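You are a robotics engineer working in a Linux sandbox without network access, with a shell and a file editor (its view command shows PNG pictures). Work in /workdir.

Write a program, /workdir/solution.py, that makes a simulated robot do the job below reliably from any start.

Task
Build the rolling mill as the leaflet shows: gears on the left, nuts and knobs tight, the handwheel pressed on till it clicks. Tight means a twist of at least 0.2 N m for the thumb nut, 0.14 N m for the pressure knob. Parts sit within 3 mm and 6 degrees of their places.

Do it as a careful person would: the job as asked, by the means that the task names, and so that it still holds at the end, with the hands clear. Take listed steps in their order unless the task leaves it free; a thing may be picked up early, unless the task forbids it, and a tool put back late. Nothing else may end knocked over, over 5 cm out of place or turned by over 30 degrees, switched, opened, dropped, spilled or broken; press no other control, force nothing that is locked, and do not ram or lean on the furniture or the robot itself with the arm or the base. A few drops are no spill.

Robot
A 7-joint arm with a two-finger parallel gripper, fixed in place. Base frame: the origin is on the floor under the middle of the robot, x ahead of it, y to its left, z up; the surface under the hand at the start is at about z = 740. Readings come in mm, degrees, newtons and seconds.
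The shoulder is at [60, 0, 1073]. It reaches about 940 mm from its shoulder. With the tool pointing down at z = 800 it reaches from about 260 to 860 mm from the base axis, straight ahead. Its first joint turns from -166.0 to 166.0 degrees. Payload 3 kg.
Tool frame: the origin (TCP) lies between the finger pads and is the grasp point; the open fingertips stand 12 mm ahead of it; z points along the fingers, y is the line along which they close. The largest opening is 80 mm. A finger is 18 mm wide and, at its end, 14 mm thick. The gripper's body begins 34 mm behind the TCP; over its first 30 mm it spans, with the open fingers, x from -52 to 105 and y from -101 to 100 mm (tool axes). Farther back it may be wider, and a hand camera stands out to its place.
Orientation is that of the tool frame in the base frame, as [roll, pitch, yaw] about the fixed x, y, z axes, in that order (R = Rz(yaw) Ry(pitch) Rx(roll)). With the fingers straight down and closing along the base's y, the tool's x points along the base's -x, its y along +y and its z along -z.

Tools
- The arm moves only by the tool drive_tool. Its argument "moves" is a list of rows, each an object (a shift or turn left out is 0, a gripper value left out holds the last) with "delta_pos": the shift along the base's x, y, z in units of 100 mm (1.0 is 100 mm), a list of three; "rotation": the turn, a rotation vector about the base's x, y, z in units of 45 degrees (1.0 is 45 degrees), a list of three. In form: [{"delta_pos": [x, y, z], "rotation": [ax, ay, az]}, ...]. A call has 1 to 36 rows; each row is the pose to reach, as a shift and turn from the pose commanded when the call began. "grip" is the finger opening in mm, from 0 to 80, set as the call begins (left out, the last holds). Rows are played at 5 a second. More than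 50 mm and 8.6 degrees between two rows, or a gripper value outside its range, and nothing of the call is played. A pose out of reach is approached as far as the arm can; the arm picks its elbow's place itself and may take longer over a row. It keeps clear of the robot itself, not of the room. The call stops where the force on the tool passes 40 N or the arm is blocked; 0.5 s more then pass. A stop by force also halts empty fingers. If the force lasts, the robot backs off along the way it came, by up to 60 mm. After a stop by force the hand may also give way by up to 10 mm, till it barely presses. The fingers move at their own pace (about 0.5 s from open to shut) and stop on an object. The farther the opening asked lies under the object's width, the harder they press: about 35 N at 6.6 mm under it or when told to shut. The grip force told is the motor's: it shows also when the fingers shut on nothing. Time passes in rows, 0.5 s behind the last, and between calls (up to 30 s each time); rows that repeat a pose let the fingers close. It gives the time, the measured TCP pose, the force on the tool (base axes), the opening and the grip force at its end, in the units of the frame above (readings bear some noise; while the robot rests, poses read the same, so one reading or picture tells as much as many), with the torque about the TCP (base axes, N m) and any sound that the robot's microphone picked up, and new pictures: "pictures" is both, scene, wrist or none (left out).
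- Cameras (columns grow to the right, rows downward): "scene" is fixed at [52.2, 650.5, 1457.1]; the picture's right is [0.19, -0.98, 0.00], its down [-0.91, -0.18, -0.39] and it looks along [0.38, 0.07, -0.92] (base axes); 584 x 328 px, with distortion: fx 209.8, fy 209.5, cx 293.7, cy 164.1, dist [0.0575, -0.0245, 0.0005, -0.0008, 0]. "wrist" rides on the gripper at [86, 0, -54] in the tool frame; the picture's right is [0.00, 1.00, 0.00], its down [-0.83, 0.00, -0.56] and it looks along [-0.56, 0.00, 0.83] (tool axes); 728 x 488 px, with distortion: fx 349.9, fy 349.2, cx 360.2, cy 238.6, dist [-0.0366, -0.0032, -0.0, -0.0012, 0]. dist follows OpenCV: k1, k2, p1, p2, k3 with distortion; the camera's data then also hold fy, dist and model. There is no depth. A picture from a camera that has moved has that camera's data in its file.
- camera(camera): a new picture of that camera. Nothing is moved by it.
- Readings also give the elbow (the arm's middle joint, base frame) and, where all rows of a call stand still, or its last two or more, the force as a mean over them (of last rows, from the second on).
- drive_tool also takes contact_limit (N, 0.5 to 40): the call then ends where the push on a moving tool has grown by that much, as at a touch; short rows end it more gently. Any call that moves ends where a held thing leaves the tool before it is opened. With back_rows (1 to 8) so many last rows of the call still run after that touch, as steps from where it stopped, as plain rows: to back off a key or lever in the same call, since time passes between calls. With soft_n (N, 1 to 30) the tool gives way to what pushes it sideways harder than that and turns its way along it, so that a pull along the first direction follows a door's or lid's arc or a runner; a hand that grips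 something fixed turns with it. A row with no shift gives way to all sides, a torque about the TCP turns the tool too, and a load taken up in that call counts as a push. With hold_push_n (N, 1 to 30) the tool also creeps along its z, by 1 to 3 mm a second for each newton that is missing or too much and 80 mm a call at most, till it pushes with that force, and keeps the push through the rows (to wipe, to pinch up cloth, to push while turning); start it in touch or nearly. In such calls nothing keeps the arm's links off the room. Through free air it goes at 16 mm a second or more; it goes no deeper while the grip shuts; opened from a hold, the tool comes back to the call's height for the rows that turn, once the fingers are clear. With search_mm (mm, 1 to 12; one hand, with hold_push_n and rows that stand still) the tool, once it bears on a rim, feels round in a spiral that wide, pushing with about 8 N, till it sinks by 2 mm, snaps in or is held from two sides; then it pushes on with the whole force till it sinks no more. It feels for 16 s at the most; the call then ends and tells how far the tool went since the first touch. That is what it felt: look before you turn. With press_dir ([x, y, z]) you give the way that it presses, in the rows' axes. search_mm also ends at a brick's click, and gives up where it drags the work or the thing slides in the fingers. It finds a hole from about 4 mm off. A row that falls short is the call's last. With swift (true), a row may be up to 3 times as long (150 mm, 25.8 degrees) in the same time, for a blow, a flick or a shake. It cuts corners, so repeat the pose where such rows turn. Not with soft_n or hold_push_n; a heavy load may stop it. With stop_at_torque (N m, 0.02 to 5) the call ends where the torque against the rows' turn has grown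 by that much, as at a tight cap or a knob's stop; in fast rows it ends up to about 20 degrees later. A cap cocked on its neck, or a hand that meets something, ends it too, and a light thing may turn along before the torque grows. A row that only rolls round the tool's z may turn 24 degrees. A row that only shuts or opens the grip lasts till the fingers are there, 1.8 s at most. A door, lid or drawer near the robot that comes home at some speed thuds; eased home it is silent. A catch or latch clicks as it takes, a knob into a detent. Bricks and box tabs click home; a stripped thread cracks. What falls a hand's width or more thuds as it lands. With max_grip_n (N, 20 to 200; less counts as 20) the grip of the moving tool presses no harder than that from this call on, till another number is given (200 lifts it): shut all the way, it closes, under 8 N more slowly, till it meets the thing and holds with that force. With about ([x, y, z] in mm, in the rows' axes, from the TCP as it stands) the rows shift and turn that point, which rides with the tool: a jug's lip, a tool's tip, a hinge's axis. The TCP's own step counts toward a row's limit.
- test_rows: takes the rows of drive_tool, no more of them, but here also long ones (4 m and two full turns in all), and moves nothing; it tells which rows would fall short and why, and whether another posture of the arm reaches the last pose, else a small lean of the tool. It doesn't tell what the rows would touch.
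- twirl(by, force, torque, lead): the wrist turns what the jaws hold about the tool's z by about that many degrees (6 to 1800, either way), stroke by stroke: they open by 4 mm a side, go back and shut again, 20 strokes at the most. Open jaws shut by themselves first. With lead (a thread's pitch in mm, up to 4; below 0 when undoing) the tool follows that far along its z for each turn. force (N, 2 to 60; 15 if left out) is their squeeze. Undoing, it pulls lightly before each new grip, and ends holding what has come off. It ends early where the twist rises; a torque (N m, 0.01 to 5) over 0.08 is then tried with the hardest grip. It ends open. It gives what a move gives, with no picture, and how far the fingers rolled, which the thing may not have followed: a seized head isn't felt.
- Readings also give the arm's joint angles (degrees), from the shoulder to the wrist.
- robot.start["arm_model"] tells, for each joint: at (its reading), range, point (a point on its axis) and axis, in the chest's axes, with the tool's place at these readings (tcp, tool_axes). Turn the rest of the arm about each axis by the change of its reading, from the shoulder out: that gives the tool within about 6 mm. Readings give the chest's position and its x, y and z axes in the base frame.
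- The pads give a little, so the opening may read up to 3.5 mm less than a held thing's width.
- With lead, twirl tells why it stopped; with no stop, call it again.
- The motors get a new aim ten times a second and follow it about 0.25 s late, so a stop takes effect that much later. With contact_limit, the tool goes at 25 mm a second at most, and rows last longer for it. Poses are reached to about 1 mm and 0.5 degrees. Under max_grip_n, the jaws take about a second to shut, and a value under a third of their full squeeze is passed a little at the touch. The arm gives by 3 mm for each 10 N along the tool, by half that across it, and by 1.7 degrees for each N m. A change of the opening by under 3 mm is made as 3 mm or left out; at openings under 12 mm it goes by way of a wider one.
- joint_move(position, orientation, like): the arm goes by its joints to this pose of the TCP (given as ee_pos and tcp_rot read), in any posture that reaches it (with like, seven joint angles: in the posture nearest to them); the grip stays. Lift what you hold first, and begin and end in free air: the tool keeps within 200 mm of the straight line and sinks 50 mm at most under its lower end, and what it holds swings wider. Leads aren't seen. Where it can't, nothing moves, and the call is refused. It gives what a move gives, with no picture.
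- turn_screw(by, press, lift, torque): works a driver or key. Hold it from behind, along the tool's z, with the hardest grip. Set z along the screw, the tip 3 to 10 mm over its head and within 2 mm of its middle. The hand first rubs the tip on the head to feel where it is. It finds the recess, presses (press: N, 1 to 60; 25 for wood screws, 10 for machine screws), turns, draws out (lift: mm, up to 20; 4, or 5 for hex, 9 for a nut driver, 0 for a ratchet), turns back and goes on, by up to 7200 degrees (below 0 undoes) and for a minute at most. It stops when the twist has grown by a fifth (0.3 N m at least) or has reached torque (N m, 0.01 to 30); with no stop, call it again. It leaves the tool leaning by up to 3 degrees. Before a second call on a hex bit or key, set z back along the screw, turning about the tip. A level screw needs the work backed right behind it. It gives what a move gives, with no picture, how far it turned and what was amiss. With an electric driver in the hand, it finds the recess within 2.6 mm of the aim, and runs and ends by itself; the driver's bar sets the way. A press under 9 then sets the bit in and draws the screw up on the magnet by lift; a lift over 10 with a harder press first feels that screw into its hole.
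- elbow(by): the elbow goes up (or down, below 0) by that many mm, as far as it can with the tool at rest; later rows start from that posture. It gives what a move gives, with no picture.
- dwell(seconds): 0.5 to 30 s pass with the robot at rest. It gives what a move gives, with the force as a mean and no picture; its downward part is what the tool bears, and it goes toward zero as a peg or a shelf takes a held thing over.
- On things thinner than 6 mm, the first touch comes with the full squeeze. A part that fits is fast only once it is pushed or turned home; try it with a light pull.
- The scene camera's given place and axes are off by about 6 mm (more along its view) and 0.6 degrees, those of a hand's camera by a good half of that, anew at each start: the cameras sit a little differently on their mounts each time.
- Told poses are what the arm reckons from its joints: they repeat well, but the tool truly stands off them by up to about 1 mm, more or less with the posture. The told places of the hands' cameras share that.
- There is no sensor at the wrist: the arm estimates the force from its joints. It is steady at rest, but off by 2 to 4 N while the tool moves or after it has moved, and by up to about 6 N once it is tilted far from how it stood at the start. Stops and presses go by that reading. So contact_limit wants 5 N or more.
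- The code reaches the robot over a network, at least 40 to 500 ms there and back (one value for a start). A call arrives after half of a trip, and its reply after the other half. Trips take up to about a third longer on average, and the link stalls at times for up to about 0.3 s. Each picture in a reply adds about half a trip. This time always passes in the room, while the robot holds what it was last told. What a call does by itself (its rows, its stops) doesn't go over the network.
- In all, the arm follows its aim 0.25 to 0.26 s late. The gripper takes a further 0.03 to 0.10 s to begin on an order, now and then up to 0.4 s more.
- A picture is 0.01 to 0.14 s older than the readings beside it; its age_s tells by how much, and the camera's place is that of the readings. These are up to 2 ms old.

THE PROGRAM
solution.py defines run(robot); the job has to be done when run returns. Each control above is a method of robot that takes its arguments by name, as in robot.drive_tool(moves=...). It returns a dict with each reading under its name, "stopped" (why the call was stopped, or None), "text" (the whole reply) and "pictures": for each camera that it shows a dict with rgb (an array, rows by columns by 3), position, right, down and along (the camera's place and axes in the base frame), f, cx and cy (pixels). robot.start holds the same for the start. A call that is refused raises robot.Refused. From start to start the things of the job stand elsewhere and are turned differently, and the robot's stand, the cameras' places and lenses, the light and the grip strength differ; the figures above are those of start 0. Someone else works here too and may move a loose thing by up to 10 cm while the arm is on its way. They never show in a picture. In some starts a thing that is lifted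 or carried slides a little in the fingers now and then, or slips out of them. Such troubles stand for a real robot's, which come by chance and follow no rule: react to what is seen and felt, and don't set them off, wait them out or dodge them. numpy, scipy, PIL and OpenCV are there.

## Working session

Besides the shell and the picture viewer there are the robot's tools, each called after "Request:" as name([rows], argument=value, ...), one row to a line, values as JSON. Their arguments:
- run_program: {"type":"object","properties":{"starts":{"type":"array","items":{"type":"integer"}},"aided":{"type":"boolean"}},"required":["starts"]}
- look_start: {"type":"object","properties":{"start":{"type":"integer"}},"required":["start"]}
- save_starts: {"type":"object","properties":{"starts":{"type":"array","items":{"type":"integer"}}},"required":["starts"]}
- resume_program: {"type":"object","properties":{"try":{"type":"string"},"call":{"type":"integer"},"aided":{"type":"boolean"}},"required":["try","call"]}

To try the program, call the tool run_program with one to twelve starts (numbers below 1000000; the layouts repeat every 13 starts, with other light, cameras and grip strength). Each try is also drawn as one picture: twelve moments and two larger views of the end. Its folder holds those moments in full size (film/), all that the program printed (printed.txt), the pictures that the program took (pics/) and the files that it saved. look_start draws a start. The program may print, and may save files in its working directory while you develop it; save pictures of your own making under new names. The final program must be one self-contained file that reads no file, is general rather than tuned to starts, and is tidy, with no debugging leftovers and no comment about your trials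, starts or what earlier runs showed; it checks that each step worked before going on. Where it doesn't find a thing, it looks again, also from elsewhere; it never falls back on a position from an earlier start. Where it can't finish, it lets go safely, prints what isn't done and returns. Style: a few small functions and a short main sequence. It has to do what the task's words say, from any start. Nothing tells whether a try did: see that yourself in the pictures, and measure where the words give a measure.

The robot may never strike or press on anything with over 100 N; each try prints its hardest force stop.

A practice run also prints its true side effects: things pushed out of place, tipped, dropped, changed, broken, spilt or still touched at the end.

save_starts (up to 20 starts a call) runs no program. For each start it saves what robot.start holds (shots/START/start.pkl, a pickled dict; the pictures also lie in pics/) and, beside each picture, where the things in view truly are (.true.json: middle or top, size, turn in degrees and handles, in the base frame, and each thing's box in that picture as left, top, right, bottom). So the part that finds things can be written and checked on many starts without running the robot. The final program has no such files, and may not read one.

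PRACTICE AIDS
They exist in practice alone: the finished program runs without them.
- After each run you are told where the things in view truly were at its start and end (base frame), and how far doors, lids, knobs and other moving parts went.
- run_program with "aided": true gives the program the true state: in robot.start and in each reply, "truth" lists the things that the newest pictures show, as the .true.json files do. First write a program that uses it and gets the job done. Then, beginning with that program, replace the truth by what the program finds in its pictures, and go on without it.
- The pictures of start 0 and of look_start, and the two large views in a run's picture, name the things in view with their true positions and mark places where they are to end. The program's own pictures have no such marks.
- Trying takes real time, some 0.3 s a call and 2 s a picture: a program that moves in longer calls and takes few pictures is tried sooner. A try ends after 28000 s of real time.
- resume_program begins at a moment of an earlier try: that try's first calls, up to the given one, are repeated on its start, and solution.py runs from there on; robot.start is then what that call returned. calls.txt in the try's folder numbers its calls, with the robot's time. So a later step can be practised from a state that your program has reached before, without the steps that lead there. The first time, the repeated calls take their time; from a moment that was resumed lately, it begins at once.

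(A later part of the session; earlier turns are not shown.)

Request:
run_program(starts=[93,105,106,107,108,109,110,111,112,113,114,115])

```text
start 93: the program ran to its end; ended at 1607 s after 854 calls; force stops 1, the hardest at 40 N; side effects: none; picture: runs/054_start93/film.png
truly, at the start (base frame, mm): short bearing middle [194.0, 453.0, 749.0], turned -64.0 degrees; tall bearing middle [78.0, 657.0, 756.0], turned 87.0 degrees; black bearing middle [-29.0, 723.0, 754.0], turned -103.0 degrees; short bearing middle [135.0, 487.0, 749.0], turned -24.0 degrees; tall bearing middle [256.0, 276.0, 756.0], turned -129.0 degrees; black bearing middle [403.0, 269.0, 754.0], turned 143.0 degrees; grooved roller middle [151.0, 702.0, 764.0], turned 54.0 degrees; plain roller middle [200.0, 758.0, 764.0], turned -123.0 degrees; mill bridge middle [445.0, 501.0, 756.0], turned 94.0 degrees; thumb nut middle [79.0, 524.0, 747.0], turned -63.0 degrees; pressure knob middle [462.0, 355.0, 770.0], turned -47.0 degrees; thumb nut middle [295.0, 408.0, 747.0], turned -38.0 degrees; pressure knob middle [509.0, 291.0, 752.0], turned -116.0 degrees; red handwheel middle [346.0, 338.0, 758.0], turned -144.0 degrees; screw holder middle [488.0, 379.0, 748.0], turned -47.0 degrees
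truly, at the end (base frame, mm): black bearing middle [291.0, 529.0, 831.0], turned 135.0 degrees; grooved roller middle [254.0, 566.0, 784.0], turned 45.0 degrees; mill bridge middle [258.0, 564.0, 862.0], turned 135.0 degrees; thumb nut middle [206.0, 577.0, 865.0], turned 44.0 degrees; pressure knob middle [291.0, 530.0, 871.0], turned 113.0 degrees; thumb nut middle [310.0, 548.0, 865.0], turned 91.0 degrees; pressure knob middle [224.0, 597.0, 871.0], turned 127.0 degrees; red handwheel middle [317.0, 504.0, 816.0], turned 45.0 degrees; screw holder middle [488.0, 379.0, 748.0], turned -47.0 degrees; leaflet middle [508.0, 749.0, 873.0], turned -49.0 degrees; roller rest middle [176.0, 730.0, 746.0], turned -33.0 degrees
The rolling mill is built.

start 105: the program ran to its end; ended at 1777 s after 951 calls; force stops 1, the hardest at 45 N; side effects: none; picture: runs/054_start105/film.png
truly, at the start (base frame, mm): short bearing middle [53.0, 701.0, 749.0], turned 70.0 degrees; tall bearing middle [149.0, 595.0, 756.0], turned -148.0 degrees; black bearing middle [395.0, 744.0, 754.0], turned -68.0 degrees; short bearing middle [553.0, 316.0, 749.0], turned 151.0 degrees; tall bearing middle [460.0, 349.0, 756.0], turned 38.0 degrees; black bearing middle [493.0, 207.0, 754.0], turned 112.0 degrees; grooved roller middle [154.0, 771.0, 764.0], turned 39.0 degrees; plain roller middle [217.0, 812.0, 764.0], turned -138.0 degrees; mill bridge middle [536.0, 573.0, 756.0], turned 48.0 degrees; thumb nut middle [199.0, 525.0, 747.0], turned -148.0 degrees; pressure knob middle [681.0, 284.0, 752.0], turned -40.0 degrees; thumb nut middle [244.0, 591.0, 747.0], turned 14.0 degrees; pressure knob middle [727.0, 555.0, 752.0], turned -3.0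 degrees; red handwheel middle [445.0, 483.0, 758.0], turned -46.0 degrees
truly, at the end (base frame, mm): black bearing middle [397.0, 564.0, 831.0], turned -46.0 degrees; black bearing middle [330.0, 632.0, 831.0], turned 135.0 degrees; grooved roller middle [359.0, 602.0, 784.0], turned 45.0 degrees; plain roller middle [367.0, 594.0, 817.0], turned -136.0 degrees; mill bridge middle [364.0, 598.0, 862.0], turned 135.0 degrees; thumb nut middle [312.0, 612.0, 865.0], turned -32.0 degrees; pressure knob middle [331.0, 632.0, 871.0], turned 148.0 degrees; thumb nut middle [416.0, 583.0, 865.0], turned -142.0 degrees; pressure knob middle [398.0, 565.0, 871.0], turned -35.0 degrees; red handwheel middle [422.0, 538.0, 816.0], turned -136.0 degrees; screw holder middle [608.0, 410.0, 748.0], turned -45.0 degrees; leaflet middle [553.0, 830.0, 873.0], turned -43.0 degrees
Trying again: the tall bearing is no longer where it was.
Trying again: the bridge slipped out of the fingers.
Trying again: the pressure knob did not go into the screw holder.
Trying again: the pressure knob slipped out of the fingers.
The rolling mill is built.

start 106: the program ran to its end; ended at 1570 s after 811 calls; force stops 0; side effects: none; picture: runs/054_start106/film.png
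truly, at the start (base frame, mm): short bearing middle [194.0, 452.0, 749.0], turned -64.0 degrees; tall bearing middle [79.0, 657.0, 756.0], turned 87.0 degrees; black bearing middle [-29.0, 723.0, 754.0], turned -103.0 degrees; short bearing middle [136.0, 487.0, 749.0], turned -24.0 degrees; tall bearing middle [256.0, 276.0, 756.0], turned -129.0 degrees; black bearing middle [403.0, 269.0, 754.0], turned 143.0 degrees; grooved roller middle [151.0, 702.0, 764.0], turned 54.0 degrees; plain roller middle [201.0, 758.0, 764.0], turned -123.0 degrees; mill bridge middle [445.0, 501.0, 756.0], turned 94.0 degrees; thumb nut middle [80.0, 524.0, 747.0], turned -63.0 degrees; pressure knob middle [462.0, 355.0, 770.0], turned -47.0 degrees; thumb nut middle [295.0, 407.0, 747.0], turned -38.0 degrees; pressure knob middle [509.0, 291.0, 752.0], turned -116.0 degrees; red handwheel middle [346.0, 338.0, 758.0], turned -144.0 degrees; screw holder middle [488.0, 379.0, 748.0], turned -47.0 degrees
truly, at the end (base frame, mm): black bearing middle [292.0, 529.0, 831.0], turned 135.0 degrees; plain roller middle [262.0, 559.0, 817.0], turned -135.0 degrees; mill bridge middle [259.0, 563.0, 862.0], turned 135.0 degrees; thumb nut middle [206.0, 577.0, 865.0], turned 48.0 degrees; pressure knob middle [292.0, 529.0, 871.0], turned 113.0 degrees; thumb nut middle [310.0, 547.0, 865.0], turned 94.0 degrees; pressure knob middle [225.0, 596.0, 871.0], turned 129.0 degrees; red handwheel middle [317.0, 504.0, 816.0], turned 45.0 degrees; screw holder middle [488.0, 378.0, 748.0], turned -47.0 degrees; leaflet middle [508.0, 748.0, 873.0], turned -49.0 degrees; roller rest middle [176.0, 730.0, 746.0], turned -33.0 degrees
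The rolling mill is built.

start 107: the program ran to its end; ended at 1824 s after 873 calls; force stops 0; side effects: none; picture: runs/054_start107/film.png
truly, at the start (base frame, mm): short bearing middle [153.0, 597.0, 749.0], turned -169.0 degrees; tall bearing middle [27.0, 700.0, 756.0], turned 53.0 degrees; black bearing middle [82.0, 630.0, 754.0], turned 126.0 degrees; short bearing middle [638.0, 559.0, 749.0], turned -154.0 degrees; tall bearing middle [439.0, 308.0, 756.0], turned 69.0 degrees; black bearing middle [521.0, 497.0, 754.0], turned 97.0 degrees; grooved roller middle [101.0, 765.0, 764.0], turned 26.0 degrees; plain roller middle [171.0, 791.0, 764.0], turned -151.0 degrees; mill bridge middle [469.0, 556.0, 756.0], turned 41.0 degrees; thumb nut middle [107.0, 477.0, 747.0], turned -84.0 degrees; pressure knob middle [548.0, 318.0, 752.0], turned -54.0 degrees; thumb nut middle [203.0, 572.0, 747.0], turned -138.0 degrees; pressure knob middle [610.0, 490.0, 770.0], turned -49.0 degrees; red handwheel middle [347.0, 402.0, 758.0], turned -30.0 degrees; roller rest middle [136.0, 778.0, 746.0], turned -61.0 degrees
truly, at the end (base frame, mm): black bearing middle [327.0, 565.0, 831.0], turned 135.0 degrees; mill bridge middle [293.0, 599.0, 862.0], turned 135.0 degrees; thumb nut middle [345.0, 583.0, 865.0], turned 6.0 degrees; pressure knob middle [260.0, 632.0, 871.0], turned 106.0 degrees; thumb nut middle [241.0, 612.0, 865.0], turned 55.0 degrees; pressure knob middle [327.0, 565.0, 871.0], turned 113.0 degrees; red handwheel middle [352.0, 539.0, 816.0], turned -135.0 degrees; screw holder middle [584.0, 467.0, 748.0], turned -49.0 degrees; leaflet middle [504.0, 787.0, 873.0], turned -46.0 degrees; roller rest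 middle [136.0, 778.0, 746.0], turned -61.0 degrees
The rolling mill is built.

start 108: the program ran to its end; ended at 2062 s after 937 calls; force stops 0; side effects: none; picture: runs/054_start108/film.png
truly, at the start (base frame, mm): short bearing middle [145.0, 645.0, 749.0], turned -139.0 degrees; tall bearing middle [60.0, 630.0, 756.0], turned 72.0 degrees; black bearing middle [469.0, 662.0, 754.0], turned 144.0 degrees; short bearing middle [681.0, 378.0, 749.0], turned -136.0 degrees; tall bearing middle [372.0, 445.0, 756.0], turned -179.0 degrees; black bearing middle [394.0, 275.0, 754.0], turned -6.0 degrees; grooved roller middle [171.0, 747.0, 764.0], turned 55.0 degrees; plain roller middle [220.0, 805.0, 764.0], turned -122.0 degrees; mill bridge middle [542.0, 558.0, 756.0], turned -42.0 degrees; thumb nut middle [196.0, 596.0, 747.0], turned 5.0 degrees; pressure knob middle [612.0, 469.0, 752.0], turned 55.0 degrees; thumb nut middle [234.0, 638.0, 747.0], turned -136.0 degrees; pressure knob middle [578.0, 367.0, 770.0], turned -16.0 degrees; red handwheel middle [441.0, 397.0, 758.0], turned -43.0 degrees; screw holder middle [569.0, 334.0, 748.0], turned -16.0 degrees
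truly, at the end (base frame, mm): black bearing middle [398.0, 565.0, 831.0], turned -45.0 degrees; black bearing middle [330.0, 632.0, 831.0], turned -45.0 degrees; grooved roller middle [360.0, 602.0, 784.0], turned -136.0 degrees; plain roller middle [368.0, 594.0, 817.0], turned -136.0 degrees; mill bridge middle [364.0, 599.0, 862.0], turned -45.0 degrees; thumb nut middle [312.0, 612.0, 865.0], turned 91.0 degrees; pressure knob middle [331.0, 632.0, 871.0], turned 8.0 degrees; thumb nut middle [416.0, 583.0, 865.0], turned 66.0 degrees; pressure knob middle [398.0, 565.0, 871.0], turned 156.0 degrees; red handwheel middle [423.0, 539.0, 816.0], turned -135.0 degrees; leaflet middle [631.0, 729.0, 873.0], turned -43.0 degrees; screw holder middle [569.0, 334.0, 748.0], turned -16.0 degrees; roller rest middle [195.0, 776.0, 746.0], turned -31.0 degrees
Trying again: the short bearing stays 23 mm above its seat.
Trying again: the bridge slipped out of the fingers.
Trying again: the thumb nut is no longer where it was.
The rolling mill is built.

start 109: the program ran to its end; ended at 2179 s after 1072 calls; force stops 1, the hardest at 40 N; side effects: none; picture: runs/054_start109/film.png
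truly, at the start (base frame, mm): short bearing middle [8.0, 572.0, 749.0], turned -85.0 degrees; tall bearing middle [174.0, 474.0, 756.0], turned -116.0 degrees; black bearing middle [327.0, 653.0, 754.0], turned 65.0 degrees; short bearing middle [420.0, 635.0, 749.0], turned 79.0 degrees; tall bearing middle [289.0, 330.0, 756.0], turned 65.0 degrees; black bearing middle [233.0, 443.0, 754.0], turned -26.0 degrees; grooved roller middle [125.0, 747.0, 764.0], turned 52.0 degrees; plain roller middle [176.0, 802.0, 764.0], turned -124.0 degrees; mill bridge middle [467.0, 508.0, 756.0], turned -68.0 degrees; thumb nut middle [68.0, 551.0, 747.0], turned 107.0 degrees; pressure knob middle [431.0, 200.0, 752.0], turned 32.0 degrees; thumb nut middle [38.0, 486.0, 747.0], turned -57.0 degrees; pressure knob middle [450.0, 300.0, 770.0], turned -35.0 degrees; red handwheel middle [347.0, 405.0, 758.0], turned -25.0 degrees; screw holder middle [430.0, 272.0, 748.0], turned -35.0 degrees
truly, at the end (base frame, mm): black bearing middle [292.0, 529.0, 831.0], turned -45.0 degrees; mill bridge middle [258.0, 563.0, 862.0], turned -45.0 degrees; thumb nut middle [310.0, 548.0, 865.0], turned -148.0 degrees; pressure knob middle [225.0, 597.0, 871.0], turned 60.0 degrees; thumb nut middle [206.0, 577.0, 865.0], turned 45.0 degrees; pressure knob middle [292.0, 530.0, 871.0], turned 132.0 degrees; red handwheel middle [317.0, 504.0, 816.0], turned -135.0 degrees; screw holder middle [431.0, 272.0, 748.0], turned -35.0 degrees; leaflet middle [471.0, 775.0, 873.0], turned -44.0 degrees; roller rest middle [150.0, 774.0, 746.0], turned -34.0 degrees
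Trying again: the black bearing slipped out of the fingers.
Trying again: the thumb nut slipped out of the fingers.
Trying again: the pressure knob did not find its way into the screw holder.
The rolling mill is built.

start 110: the program ran to its end; ended at 1861 s after 958 calls; force stops 1, the hardest at 40 N; side effects: none; picture: runs/054_start110/film.png
truly, at the start (base frame, mm): short bearing middle [327.0, 665.0, 749.0], turned -119.0 degrees; tall bearing middle [286.0, 755.0, 756.0], turned -136.0 degrees; black bearing middle [-77.0, 796.0, 754.0], turned 149.0 degrees; short bearing middle [424.0, 244.0, 749.0], turned 126.0 degrees; tall bearing middle [370.0, 607.0, 756.0], turned 83.0 degrees; black bearing middle [572.0, 402.0, 754.0], turned -141.0 degrees; grooved roller middle [46.0, 769.0, 764.0], turned 35.0 degrees; plain roller middle [111.0, 807.0, 764.0], turned -142.0 degrees; mill bridge middle [436.0, 526.0, 756.0], turned 45.0 degrees; thumb nut middle [24.0, 580.0, 747.0], turned 27.0 degrees; pressure knob middle [473.0, 335.0, 752.0], turned -173.0 degrees; thumb nut middle [214.0, 430.0, 747.0], turned 117.0 degrees; pressure knob middle [577.0, 560.0, 752.0], turned 108.0 degrees; red handwheel middle [332.0, 404.0, 758.0], turned -63.0 degrees
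truly, at the end (base frame, mm): black bearing middle [256.0, 565.0, 831.0], turned 135.0 degrees; mill bridge middle [223.0, 599.0, 862.0], turned 135.0 degrees; thumb nut middle [275.0, 583.0, 865.0], turned 123.0 degrees; pressure knob middle [189.0, 632.0, 871.0], turned 104.0 degrees; thumb nut middle [170.0, 612.0, 865.0], turned 32.0 degrees; pressure knob middle [256.0, 565.0, 871.0], turned -64.0 degrees; red handwheel middle [281.0, 539.0, 816.0], turned -135.0 degrees; leaflet middle [439.0, 824.0, 873.0], turned -46.0 degrees; roller rest middle [79.0, 788.0, 746.0], turned -51.0 degrees
Trying again: the thumb nut slipped out of the fingers.
The rolling mill is built.

start 111: the program ran to its end; ended at 1784 s after 887 calls; force stops 1, the hardest at 40 N; side effects: none; picture: runs/054_start111/film.png
truly, at the start (base frame, mm): short bearing middle [4.0, 583.0, 749.0], turned 66.0 degrees; tall bearing middle [92.0, 638.0, 756.0], turned -35.0 degrees; black bearing middle [356.0, 629.0, 754.0], turned -76.0 degrees; short bearing middle [238.0, 388.0, 749.0], turned -116.0 degrees; tall bearing middle [225.0, 474.0, 756.0], turned 49.0 degrees; black bearing middle [290.0, 249.0, 754.0], turned -127.0 degrees; grooved roller middle [141.0, 731.0, 764.0], turned 29.0 degrees; plain roller middle [210.0, 761.0, 764.0], turned -148.0 degrees; mill bridge middle [434.0, 536.0, 756.0], turned -77.0 degrees; thumb nut middle [84.0, 496.0, 747.0], turned -107.0 degrees; pressure knob middle [355.0, 191.0, 752.0], turned -98.0 degrees; thumb nut middle [114.0, 453.0, 747.0], turned 135.0 degrees; pressure knob middle [469.0, 393.0, 752.0], turned 117.0 degrees; red handwheel middle [320.0, 432.0, 758.0], turned -65.0 degrees
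truly, at the end (base frame, mm): black bearing middle [292.0, 529.0, 831.0], turned 135.0 degrees; mill bridge middle [257.0, 562.0, 862.0], turned 135.0 degrees; thumb nut middle [206.0, 577.0, 865.0], turned 1.0 degrees; pressure knob middle [224.0, 596.0, 871.0], turned 157.0 degrees; thumb nut middle [310.0, 548.0, 865.0], turned -117.0 degrees; pressure knob middle [290.0, 529.0, 871.0], turned -70.0 degrees; red handwheel middle [317.0, 504.0, 816.0], turned -135.0 degrees; screw holder middle [513.0, 357.0, 748.0], turned -45.0 degrees; leaflet middle [463.0, 795.0, 873.0], turned -49.0 degrees; roller rest middle [175.0, 746.0, 746.0], turned -57.0 degrees
The rolling mill is built.

start 112: the program ran to its end; ended at 1995 s after 1019 calls; force stops 0; side effects: none; picture: runs/054_start112/film.png
truly, at the start (base frame, mm): short bearing middle [509.0, 543.0, 749.0], turned 71.0 degrees; tall bearing middle [694.0, 258.0, 756.0], turned -115.0 degrees; black bearing middle [385.0, 397.0, 754.0], turned -129.0 degrees; short bearing middle [393.0, 78.0, 749.0], turned -81.0 degrees; tall bearing middle [728.0, 161.0, 756.0], turned -103.0 degrees; black bearing middle [450.0, -65.0, 754.0], turned 174.0 degrees; grooved roller middle [621.0, 413.0, 764.0], turned -16.0 degrees; plain roller middle [691.0, 385.0, 764.0], turned 167.0 degrees; mill bridge middle [687.0, -59.0, 756.0], turned -175.0 degrees; thumb nut middle [514.0, 284.0, 747.0], turned -120.0 degrees; pressure knob middle [553.0, -98.0, 752.0], turned -128.0 degrees; thumb nut middle [479.0, 158.0, 747.0], turned -71.0 degrees; pressure knob middle [714.0, -252.0, 752.0], turned -37.0 degrees; red handwheel middle [530.0, 6.0, 758.0], turned -80.0 degrees
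truly, at the end (base frame, mm): black bearing middle [580.0, 118.0, 831.0], turned 90.0 degrees; mill bridge middle [581.0, 165.0, 862.0], turned -90.0 degrees; thumb nut middle [554.0, 212.0, 865.0], turned 130.0 degrees; pressure knob middle [581.0, 118.0, 871.0], turned 82.0 degrees; thumb nut middle [607.0, 118.0, 865.0], turned 88.0 degrees; pressure knob middle [581.0, 213.0, 871.0], turned 88.0 degrees; red handwheel middle [581.0, 82.0, 816.0], turned -180.0 degrees; screw holder middle [620.0, -141.0, 748.0], turned -91.0 degrees; leaflet middle [898.0, 259.0, 873.0], turned -90.0 degrees; roller rest middle [656.0, 399.0, 746.0], turned -103.0 degrees
Trying again: the short bearing slipped out of the fingers.
Trying again: the short bearing slipped out of the fingers.
Trying again: the short bearing slipped out of the fingers.
Trying again: the black bearing slipped out of the fingers.
Trying again: the thumb nut slipped out of the fingers.
Trying again: the thumb nut slipped out of the fingers.
The rolling mill is built.

start 113: the program ran to its end; ended at 1869 s after 1025 calls; force stops 0; side effects: none; picture: runs/054_start113/film.png
truly, at the start (base frame, mm): short bearing middle [446.0, 419.0, 749.0], turned 161.0 degrees; tall bearing middle [726.0, 301.0, 756.0], turned 178.0 degrees; black bearing middle [490.0, 516.0, 754.0], turned -174.0 degrees; short bearing middle [383.0, 358.0, 749.0], turned -124.0 degrees; tall bearing middle [478.0, 342.0, 756.0], turned -31.0 degrees; black bearing middle [426.0, -28.0, 754.0], turned -96.0 degrees; grooved roller middle [602.0, 540.0, 764.0], turned -3.0 degrees; plain roller middle [677.0, 529.0, 764.0], turned 180.0 degrees; mill bridge middle [682.0, 105.0, 756.0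], turned -175.0 degrees; thumb nut middle [393.0, 455.0, 747.0], turned -155.0 degrees; pressure knob middle [559.0, 32.0, 759.0], turned 72.0 degrees; thumb nut middle [440.0, 210.0, 747.0], turned 69.0 degrees; pressure knob middle [613.0, -45.0, 770.0], turned -118.0 degrees; red handwheel middle [533.0, 139.0, 758.0], turned -116.0 degrees; screw holder middle [582.0, -28.0, 748.0], turned -118.0 degrees
truly, at the end (base frame, mm): black bearing middle [581.0, 268.0, 831.0], turned 90.0 degrees; black bearing middle [580.0, 363.0, 831.0], turned -90.0 degrees; grooved roller middle [580.0, 321.0, 784.0], turned 180.0 degrees; plain roller middle [580.0, 310.0, 817.0], turned -180.0 degrees; mill bridge middle [581.0, 315.0, 862.0], turned -90.0 degrees; thumb nut middle [554.0, 362.0, 865.0], turned -55.0 degrees; pressure knob middle [580.0, 363.0, 871.0], turned -133.0 degrees; thumb nut middle [607.0, 268.0, 865.0], turned 180.0 degrees; pressure knob middle [581.0, 268.0, 871.0], turned 46.0 degrees; red handwheel middle [580.0, 232.0, 816.0], turned -180.0 degrees; screw holder middle [584.0, -29.0, 748.0], turned -118.0 degrees; leaflet middle [891.0, 366.0, 873.0], turned -92.0 degrees; roller rest middle [640.0, 535.0, 746.0], turned -90.0 degrees
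Trying again: the pressure knob did not find its way into the screw holder.
The rolling mill is built.

start 114: the program ran to its end; ended at 1837 s after 936 calls; force stops 0; side effects: none; picture: runs/054_start114/film.png
truly, at the start (base frame, mm): short bearing middle [546.0, 627.0, 749.0], turned 111.0 degrees; tall bearing middle [375.0, 229.0, 756.0], turned 6.0 degrees; black bearing middle [707.0, 482.0, 754.0], turned 0.0 degrees; short bearing middle [683.0, 194.0, 749.0], turned -52.0 degrees; tall bearing middle [738.0, 320.0, 756.0], turned 46.0 degrees; black bearing middle [789.0, -31.0, 754.0], turned 89.0 degrees; grooved roller middle [523.0, 435.0, 764.0], turned 28.0 degrees; plain roller middle [592.0, 464.0, 764.0], turned -149.0 degrees; mill bridge middle [625.0, 105.0, 756.0], turned -5.0 degrees; thumb nut middle [391.0, 312.0, 747.0], turned -63.0 degrees; pressure knob middle [419.0, -92.0, 752.0], turned 177.0 degrees; thumb nut middle [474.0, 304.0, 747.0], turned -19.0 degrees; pressure knob middle [702.0, -130.0, 752.0], turned -86.0 degrees; red handwheel middle [429.0, 105.0, 758.0], turned -34.0 degrees; screw holder middle [620.0, -40.0, 748.0], turned -90.0 degrees
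truly, at the end (base frame, mm): black bearing middle [580.0, 218.0, 831.0], turned 90.0 degrees; grooved roller middle [580.0, 270.0, 784.0], turned 0.0 degrees; plain roller middle [580.0, 260.0, 817.0], turned -180.0 degrees; mill bridge middle [581.0, 266.0, 862.0], turned 90.0 degrees; thumb nut middle [554.0, 312.0, 865.0], turned 43.0 degrees; pressure knob middle [581.0, 313.0, 871.0], turned 103.0 degrees; thumb nut middle [607.0, 218.0, 865.0], turned 146.0 degrees; pressure knob middle [581.0, 218.0, 871.0], turned 75.0 degrees; red handwheel middle [580.0, 182.0, 817.0], turned 180.0 degrees; screw holder middle [620.0, -40.0, 748.0], turned -90.0 degrees; leaflet middle [898.0, 226.0, 873.0], turned -89.0 degrees; roller rest middle [557.0, 450.0, 746.0], turned -58.0 degrees
The rolling mill is built.

start 115: the program ran to its end; ended at 1824 s after 991 calls; force stops 0; side effects: none; picture: runs/054_start115/film.png
truly, at the start (base frame, mm): short bearing middle [349.0, 407.0, 749.0], turned -80.0 degrees; tall bearing middle [408.0, 723.0, 756.0], turned -119.0 degrees; black bearing middle [370.0, 560.0, 754.0], turned 109.0 degrees; short bearing middle [387.0, 287.0, 749.0], turned -124.0 degrees; tall bearing middle [642.0, 381.0, 756.0], turned -59.0 degrees; black bearing middle [396.0, 226.0, 754.0], turned 160.0 degrees; grooved roller middle [512.0, 621.0, 764.0], turned -7.0 degrees; plain roller middle [585.0, 605.0, 764.0], turned 176.0 degrees; mill bridge middle [622.0, 224.0, 756.0], turned -91.0 degrees; thumb nut middle [425.0, 477.0, 747.0], turned 166.0 degrees; pressure knob middle [510.0, 16.0, 752.0], turned 163.0 degrees; thumb nut middle [434.0, 399.0, 747.0], turned -109.0 degrees; pressure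 knob middle [752.0, 140.0, 752.0], turned 152.0 degrees; red handwheel middle [490.0, 214.0, 758.0], turned 94.0 degrees
truly, at the end (base frame, mm): black bearing middle [531.0, 368.0, 831.0], turned 90.0 degrees; plain roller middle [530.0, 408.0, 817.0], turned 180.0 degrees; mill bridge middle [530.0, 415.0, 862.0], turned -89.0 degrees; thumb nut middle [504.0, 462.0, 865.0], turned 9.0 degrees; pressure knob middle [529.0, 463.0, 871.0], turned 84.0 degrees; thumb nut middle [557.0, 368.0, 865.0], turned 88.0 degrees; pressure knob middle [530.0, 368.0, 871.0], turned 54.0 degrees; red handwheel middle [530.0, 330.0, 817.0], turned 0.0 degrees; leaflet middle [822.0, 479.0, 873.0], turned -85.0 degrees; roller rest middle [549.0, 613.0, 746.0], turned -94.0 degrees
Trying again: the tall bearing slipped out of the fingers.
Trying again: the tall bearing slipped out of the fingers.
Trying again: the thumb nut slipped out of the fingers.
Trying again: the handwheel is no longer where it was.
The rolling mill is built.
```

View /workdir/runs/054_start93/film.png

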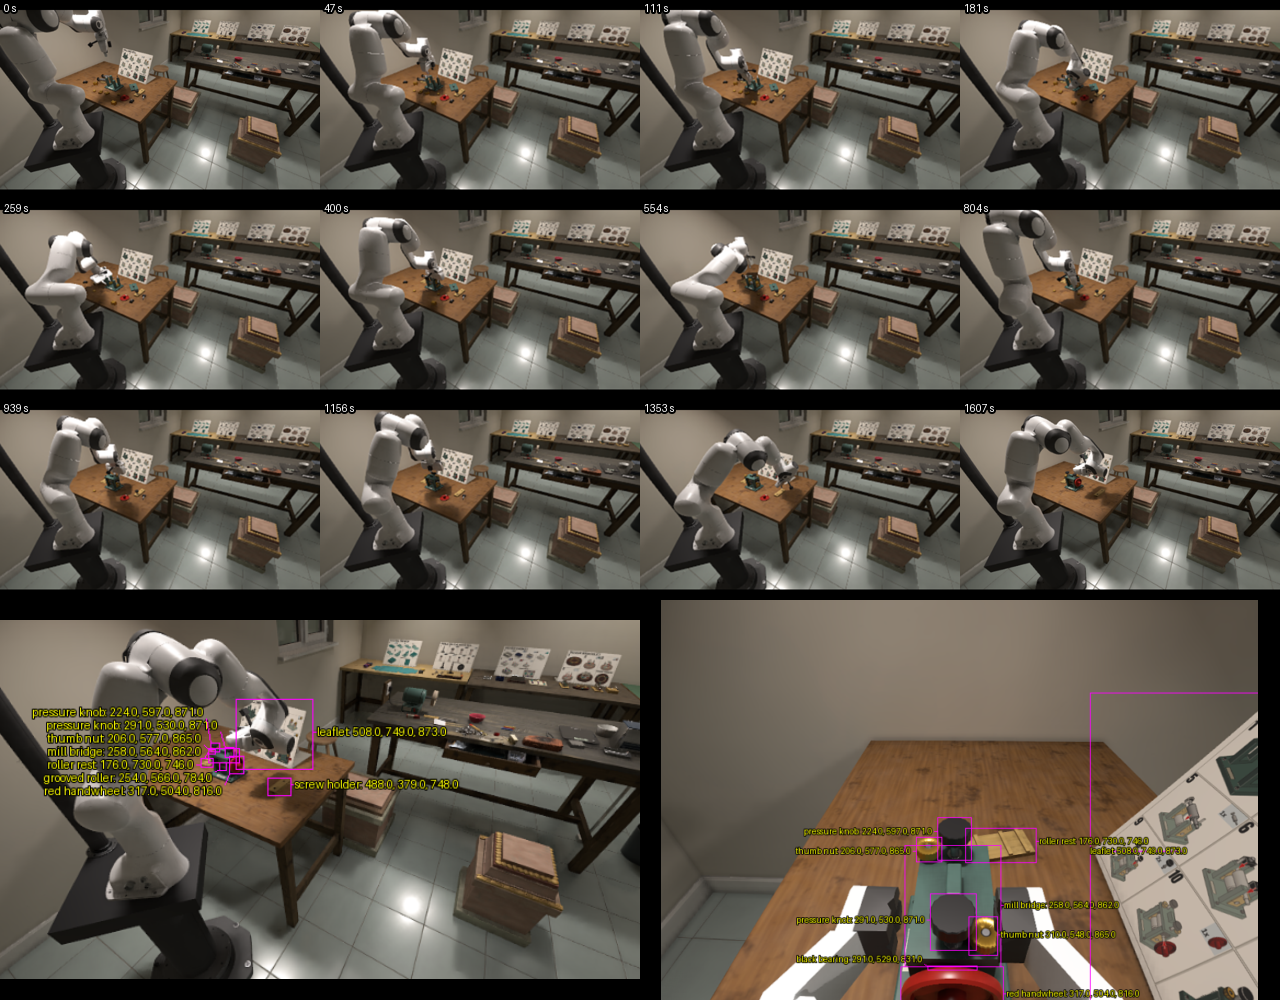

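View /workdir/runs/054_start112/film.png

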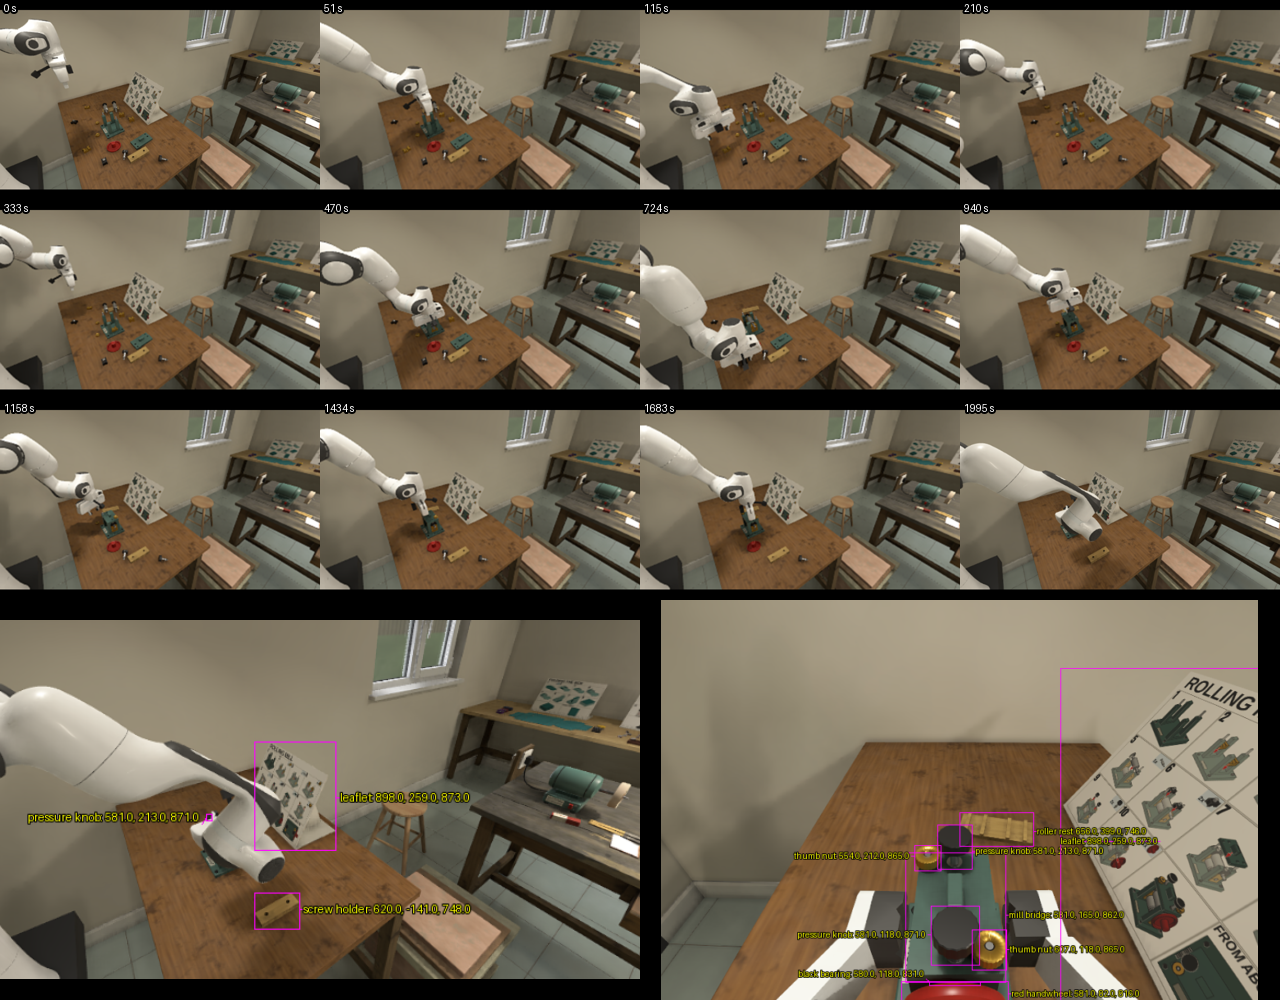

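```bash
cd /workdir; cmp solution.py runs/054_start115/solution.py && echo same; python3 -m pyflakes solution.py; grep -n "open(\|pickle\|truth\|imwrite" solution.py; grep -c slipped runs/054_*/printed.txt; grep -h Trying runs/054_*/printed.txt | sort | uniq -c; tail -45 solution.py
```

```text
same
runs/054_start105/printed.txt:2
runs/054_start106/printed.txt:0
runs/054_start107/printed.txt:0
runs/054_start108/printed.txt:1
runs/054_start109/printed.txt:2
runs/054_start110/printed.txt:1
runs/054_start111/printed.txt:0
runs/054_start112/printed.txt:6
runs/054_start113/printed.txt:0
runs/054_start114/printed.txt:0
runs/054_start115/printed.txt:3
runs/054_start93/printed.txt:0
      2 Trying again: the black bearing slipped out of the fingers.
      2 Trying again: the bridge slipped out of the fingers.
      1 Trying again: the handwheel is no longer where it was.
      2 Trying again: the pressure knob did not find its way into the screw holder.
      1 Trying again: the pressure knob did not go into the screw holder.
      1 Trying again: the pressure knob slipped out of the fingers.
      3 Trying again: the short bearing slipped out of the fingers.
      1 Trying again: the short bearing stays 23 mm above its seat.
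      1 Trying again: the tall bearing is no longer where it was.
      2 Trying again: the tall bearing slipped out of the fingers.
      1 Trying again: the thumb nut is no longer where it was.
      5 Trying again: the thumb nut slipped out of the fingers.
        bench.update(look_around(arm, bench, np.r_[lost.middle[:2], TABLE + 40], 4, 300))


def persist(arm, bench, action, failure):
    """Does something, and takes it up again after a trouble."""
    for attempt in range(16):
        try:
            if attempt:
                recover(arm, bench)
            return action()
        except Trouble as trouble:
            print(f"Trying again: {trouble}.")
    raise Stuck(failure)


def mount(arm, bench, kind, seat):
    """Does one of the leaflet's steps, or what is left of it."""
    thing = next((thing for thing in bench.all(kind) if thing.seat is seat), None) or put_in(arm, bench, kind, seat)
    if kind in THREADS:
        tighten(arm, bench, thing)
    elif kind in TOPS:
        push_home(arm, bench, thing)


def withdraw(arm, bench):
    """Leaves the hand empty and well above the work."""
    arm.lost = None
    recover(arm, bench)
    arm.rise(TABLE + 260)


def run(robot):
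    arm, bench, steps = Arm(robot), Bench(), list(STEPS)
    try:
        persist(arm, bench, lambda: take_stock(arm, bench), "the mill's base could not be made out")
        for kind, seat in STEPS:
            persist(arm, bench, lambda: mount(arm, bench, kind, seat), f"the {NAMES[kind]} could not be mounted")
            del steps[0]
        print("The rolling mill is built.")
    except Stuck as reason:
        print(f"Stopped: {reason}. Not mounted: {', '.join(NAMES[kind] for kind, _ in steps)}.")
    try:
        persist(arm, bench, lambda: withdraw(arm, bench), "the hand could not be freed")
    except Stuck as reason:
        print(f"Stopped: {reason}.")
python3.13: No module named pyflakes
```

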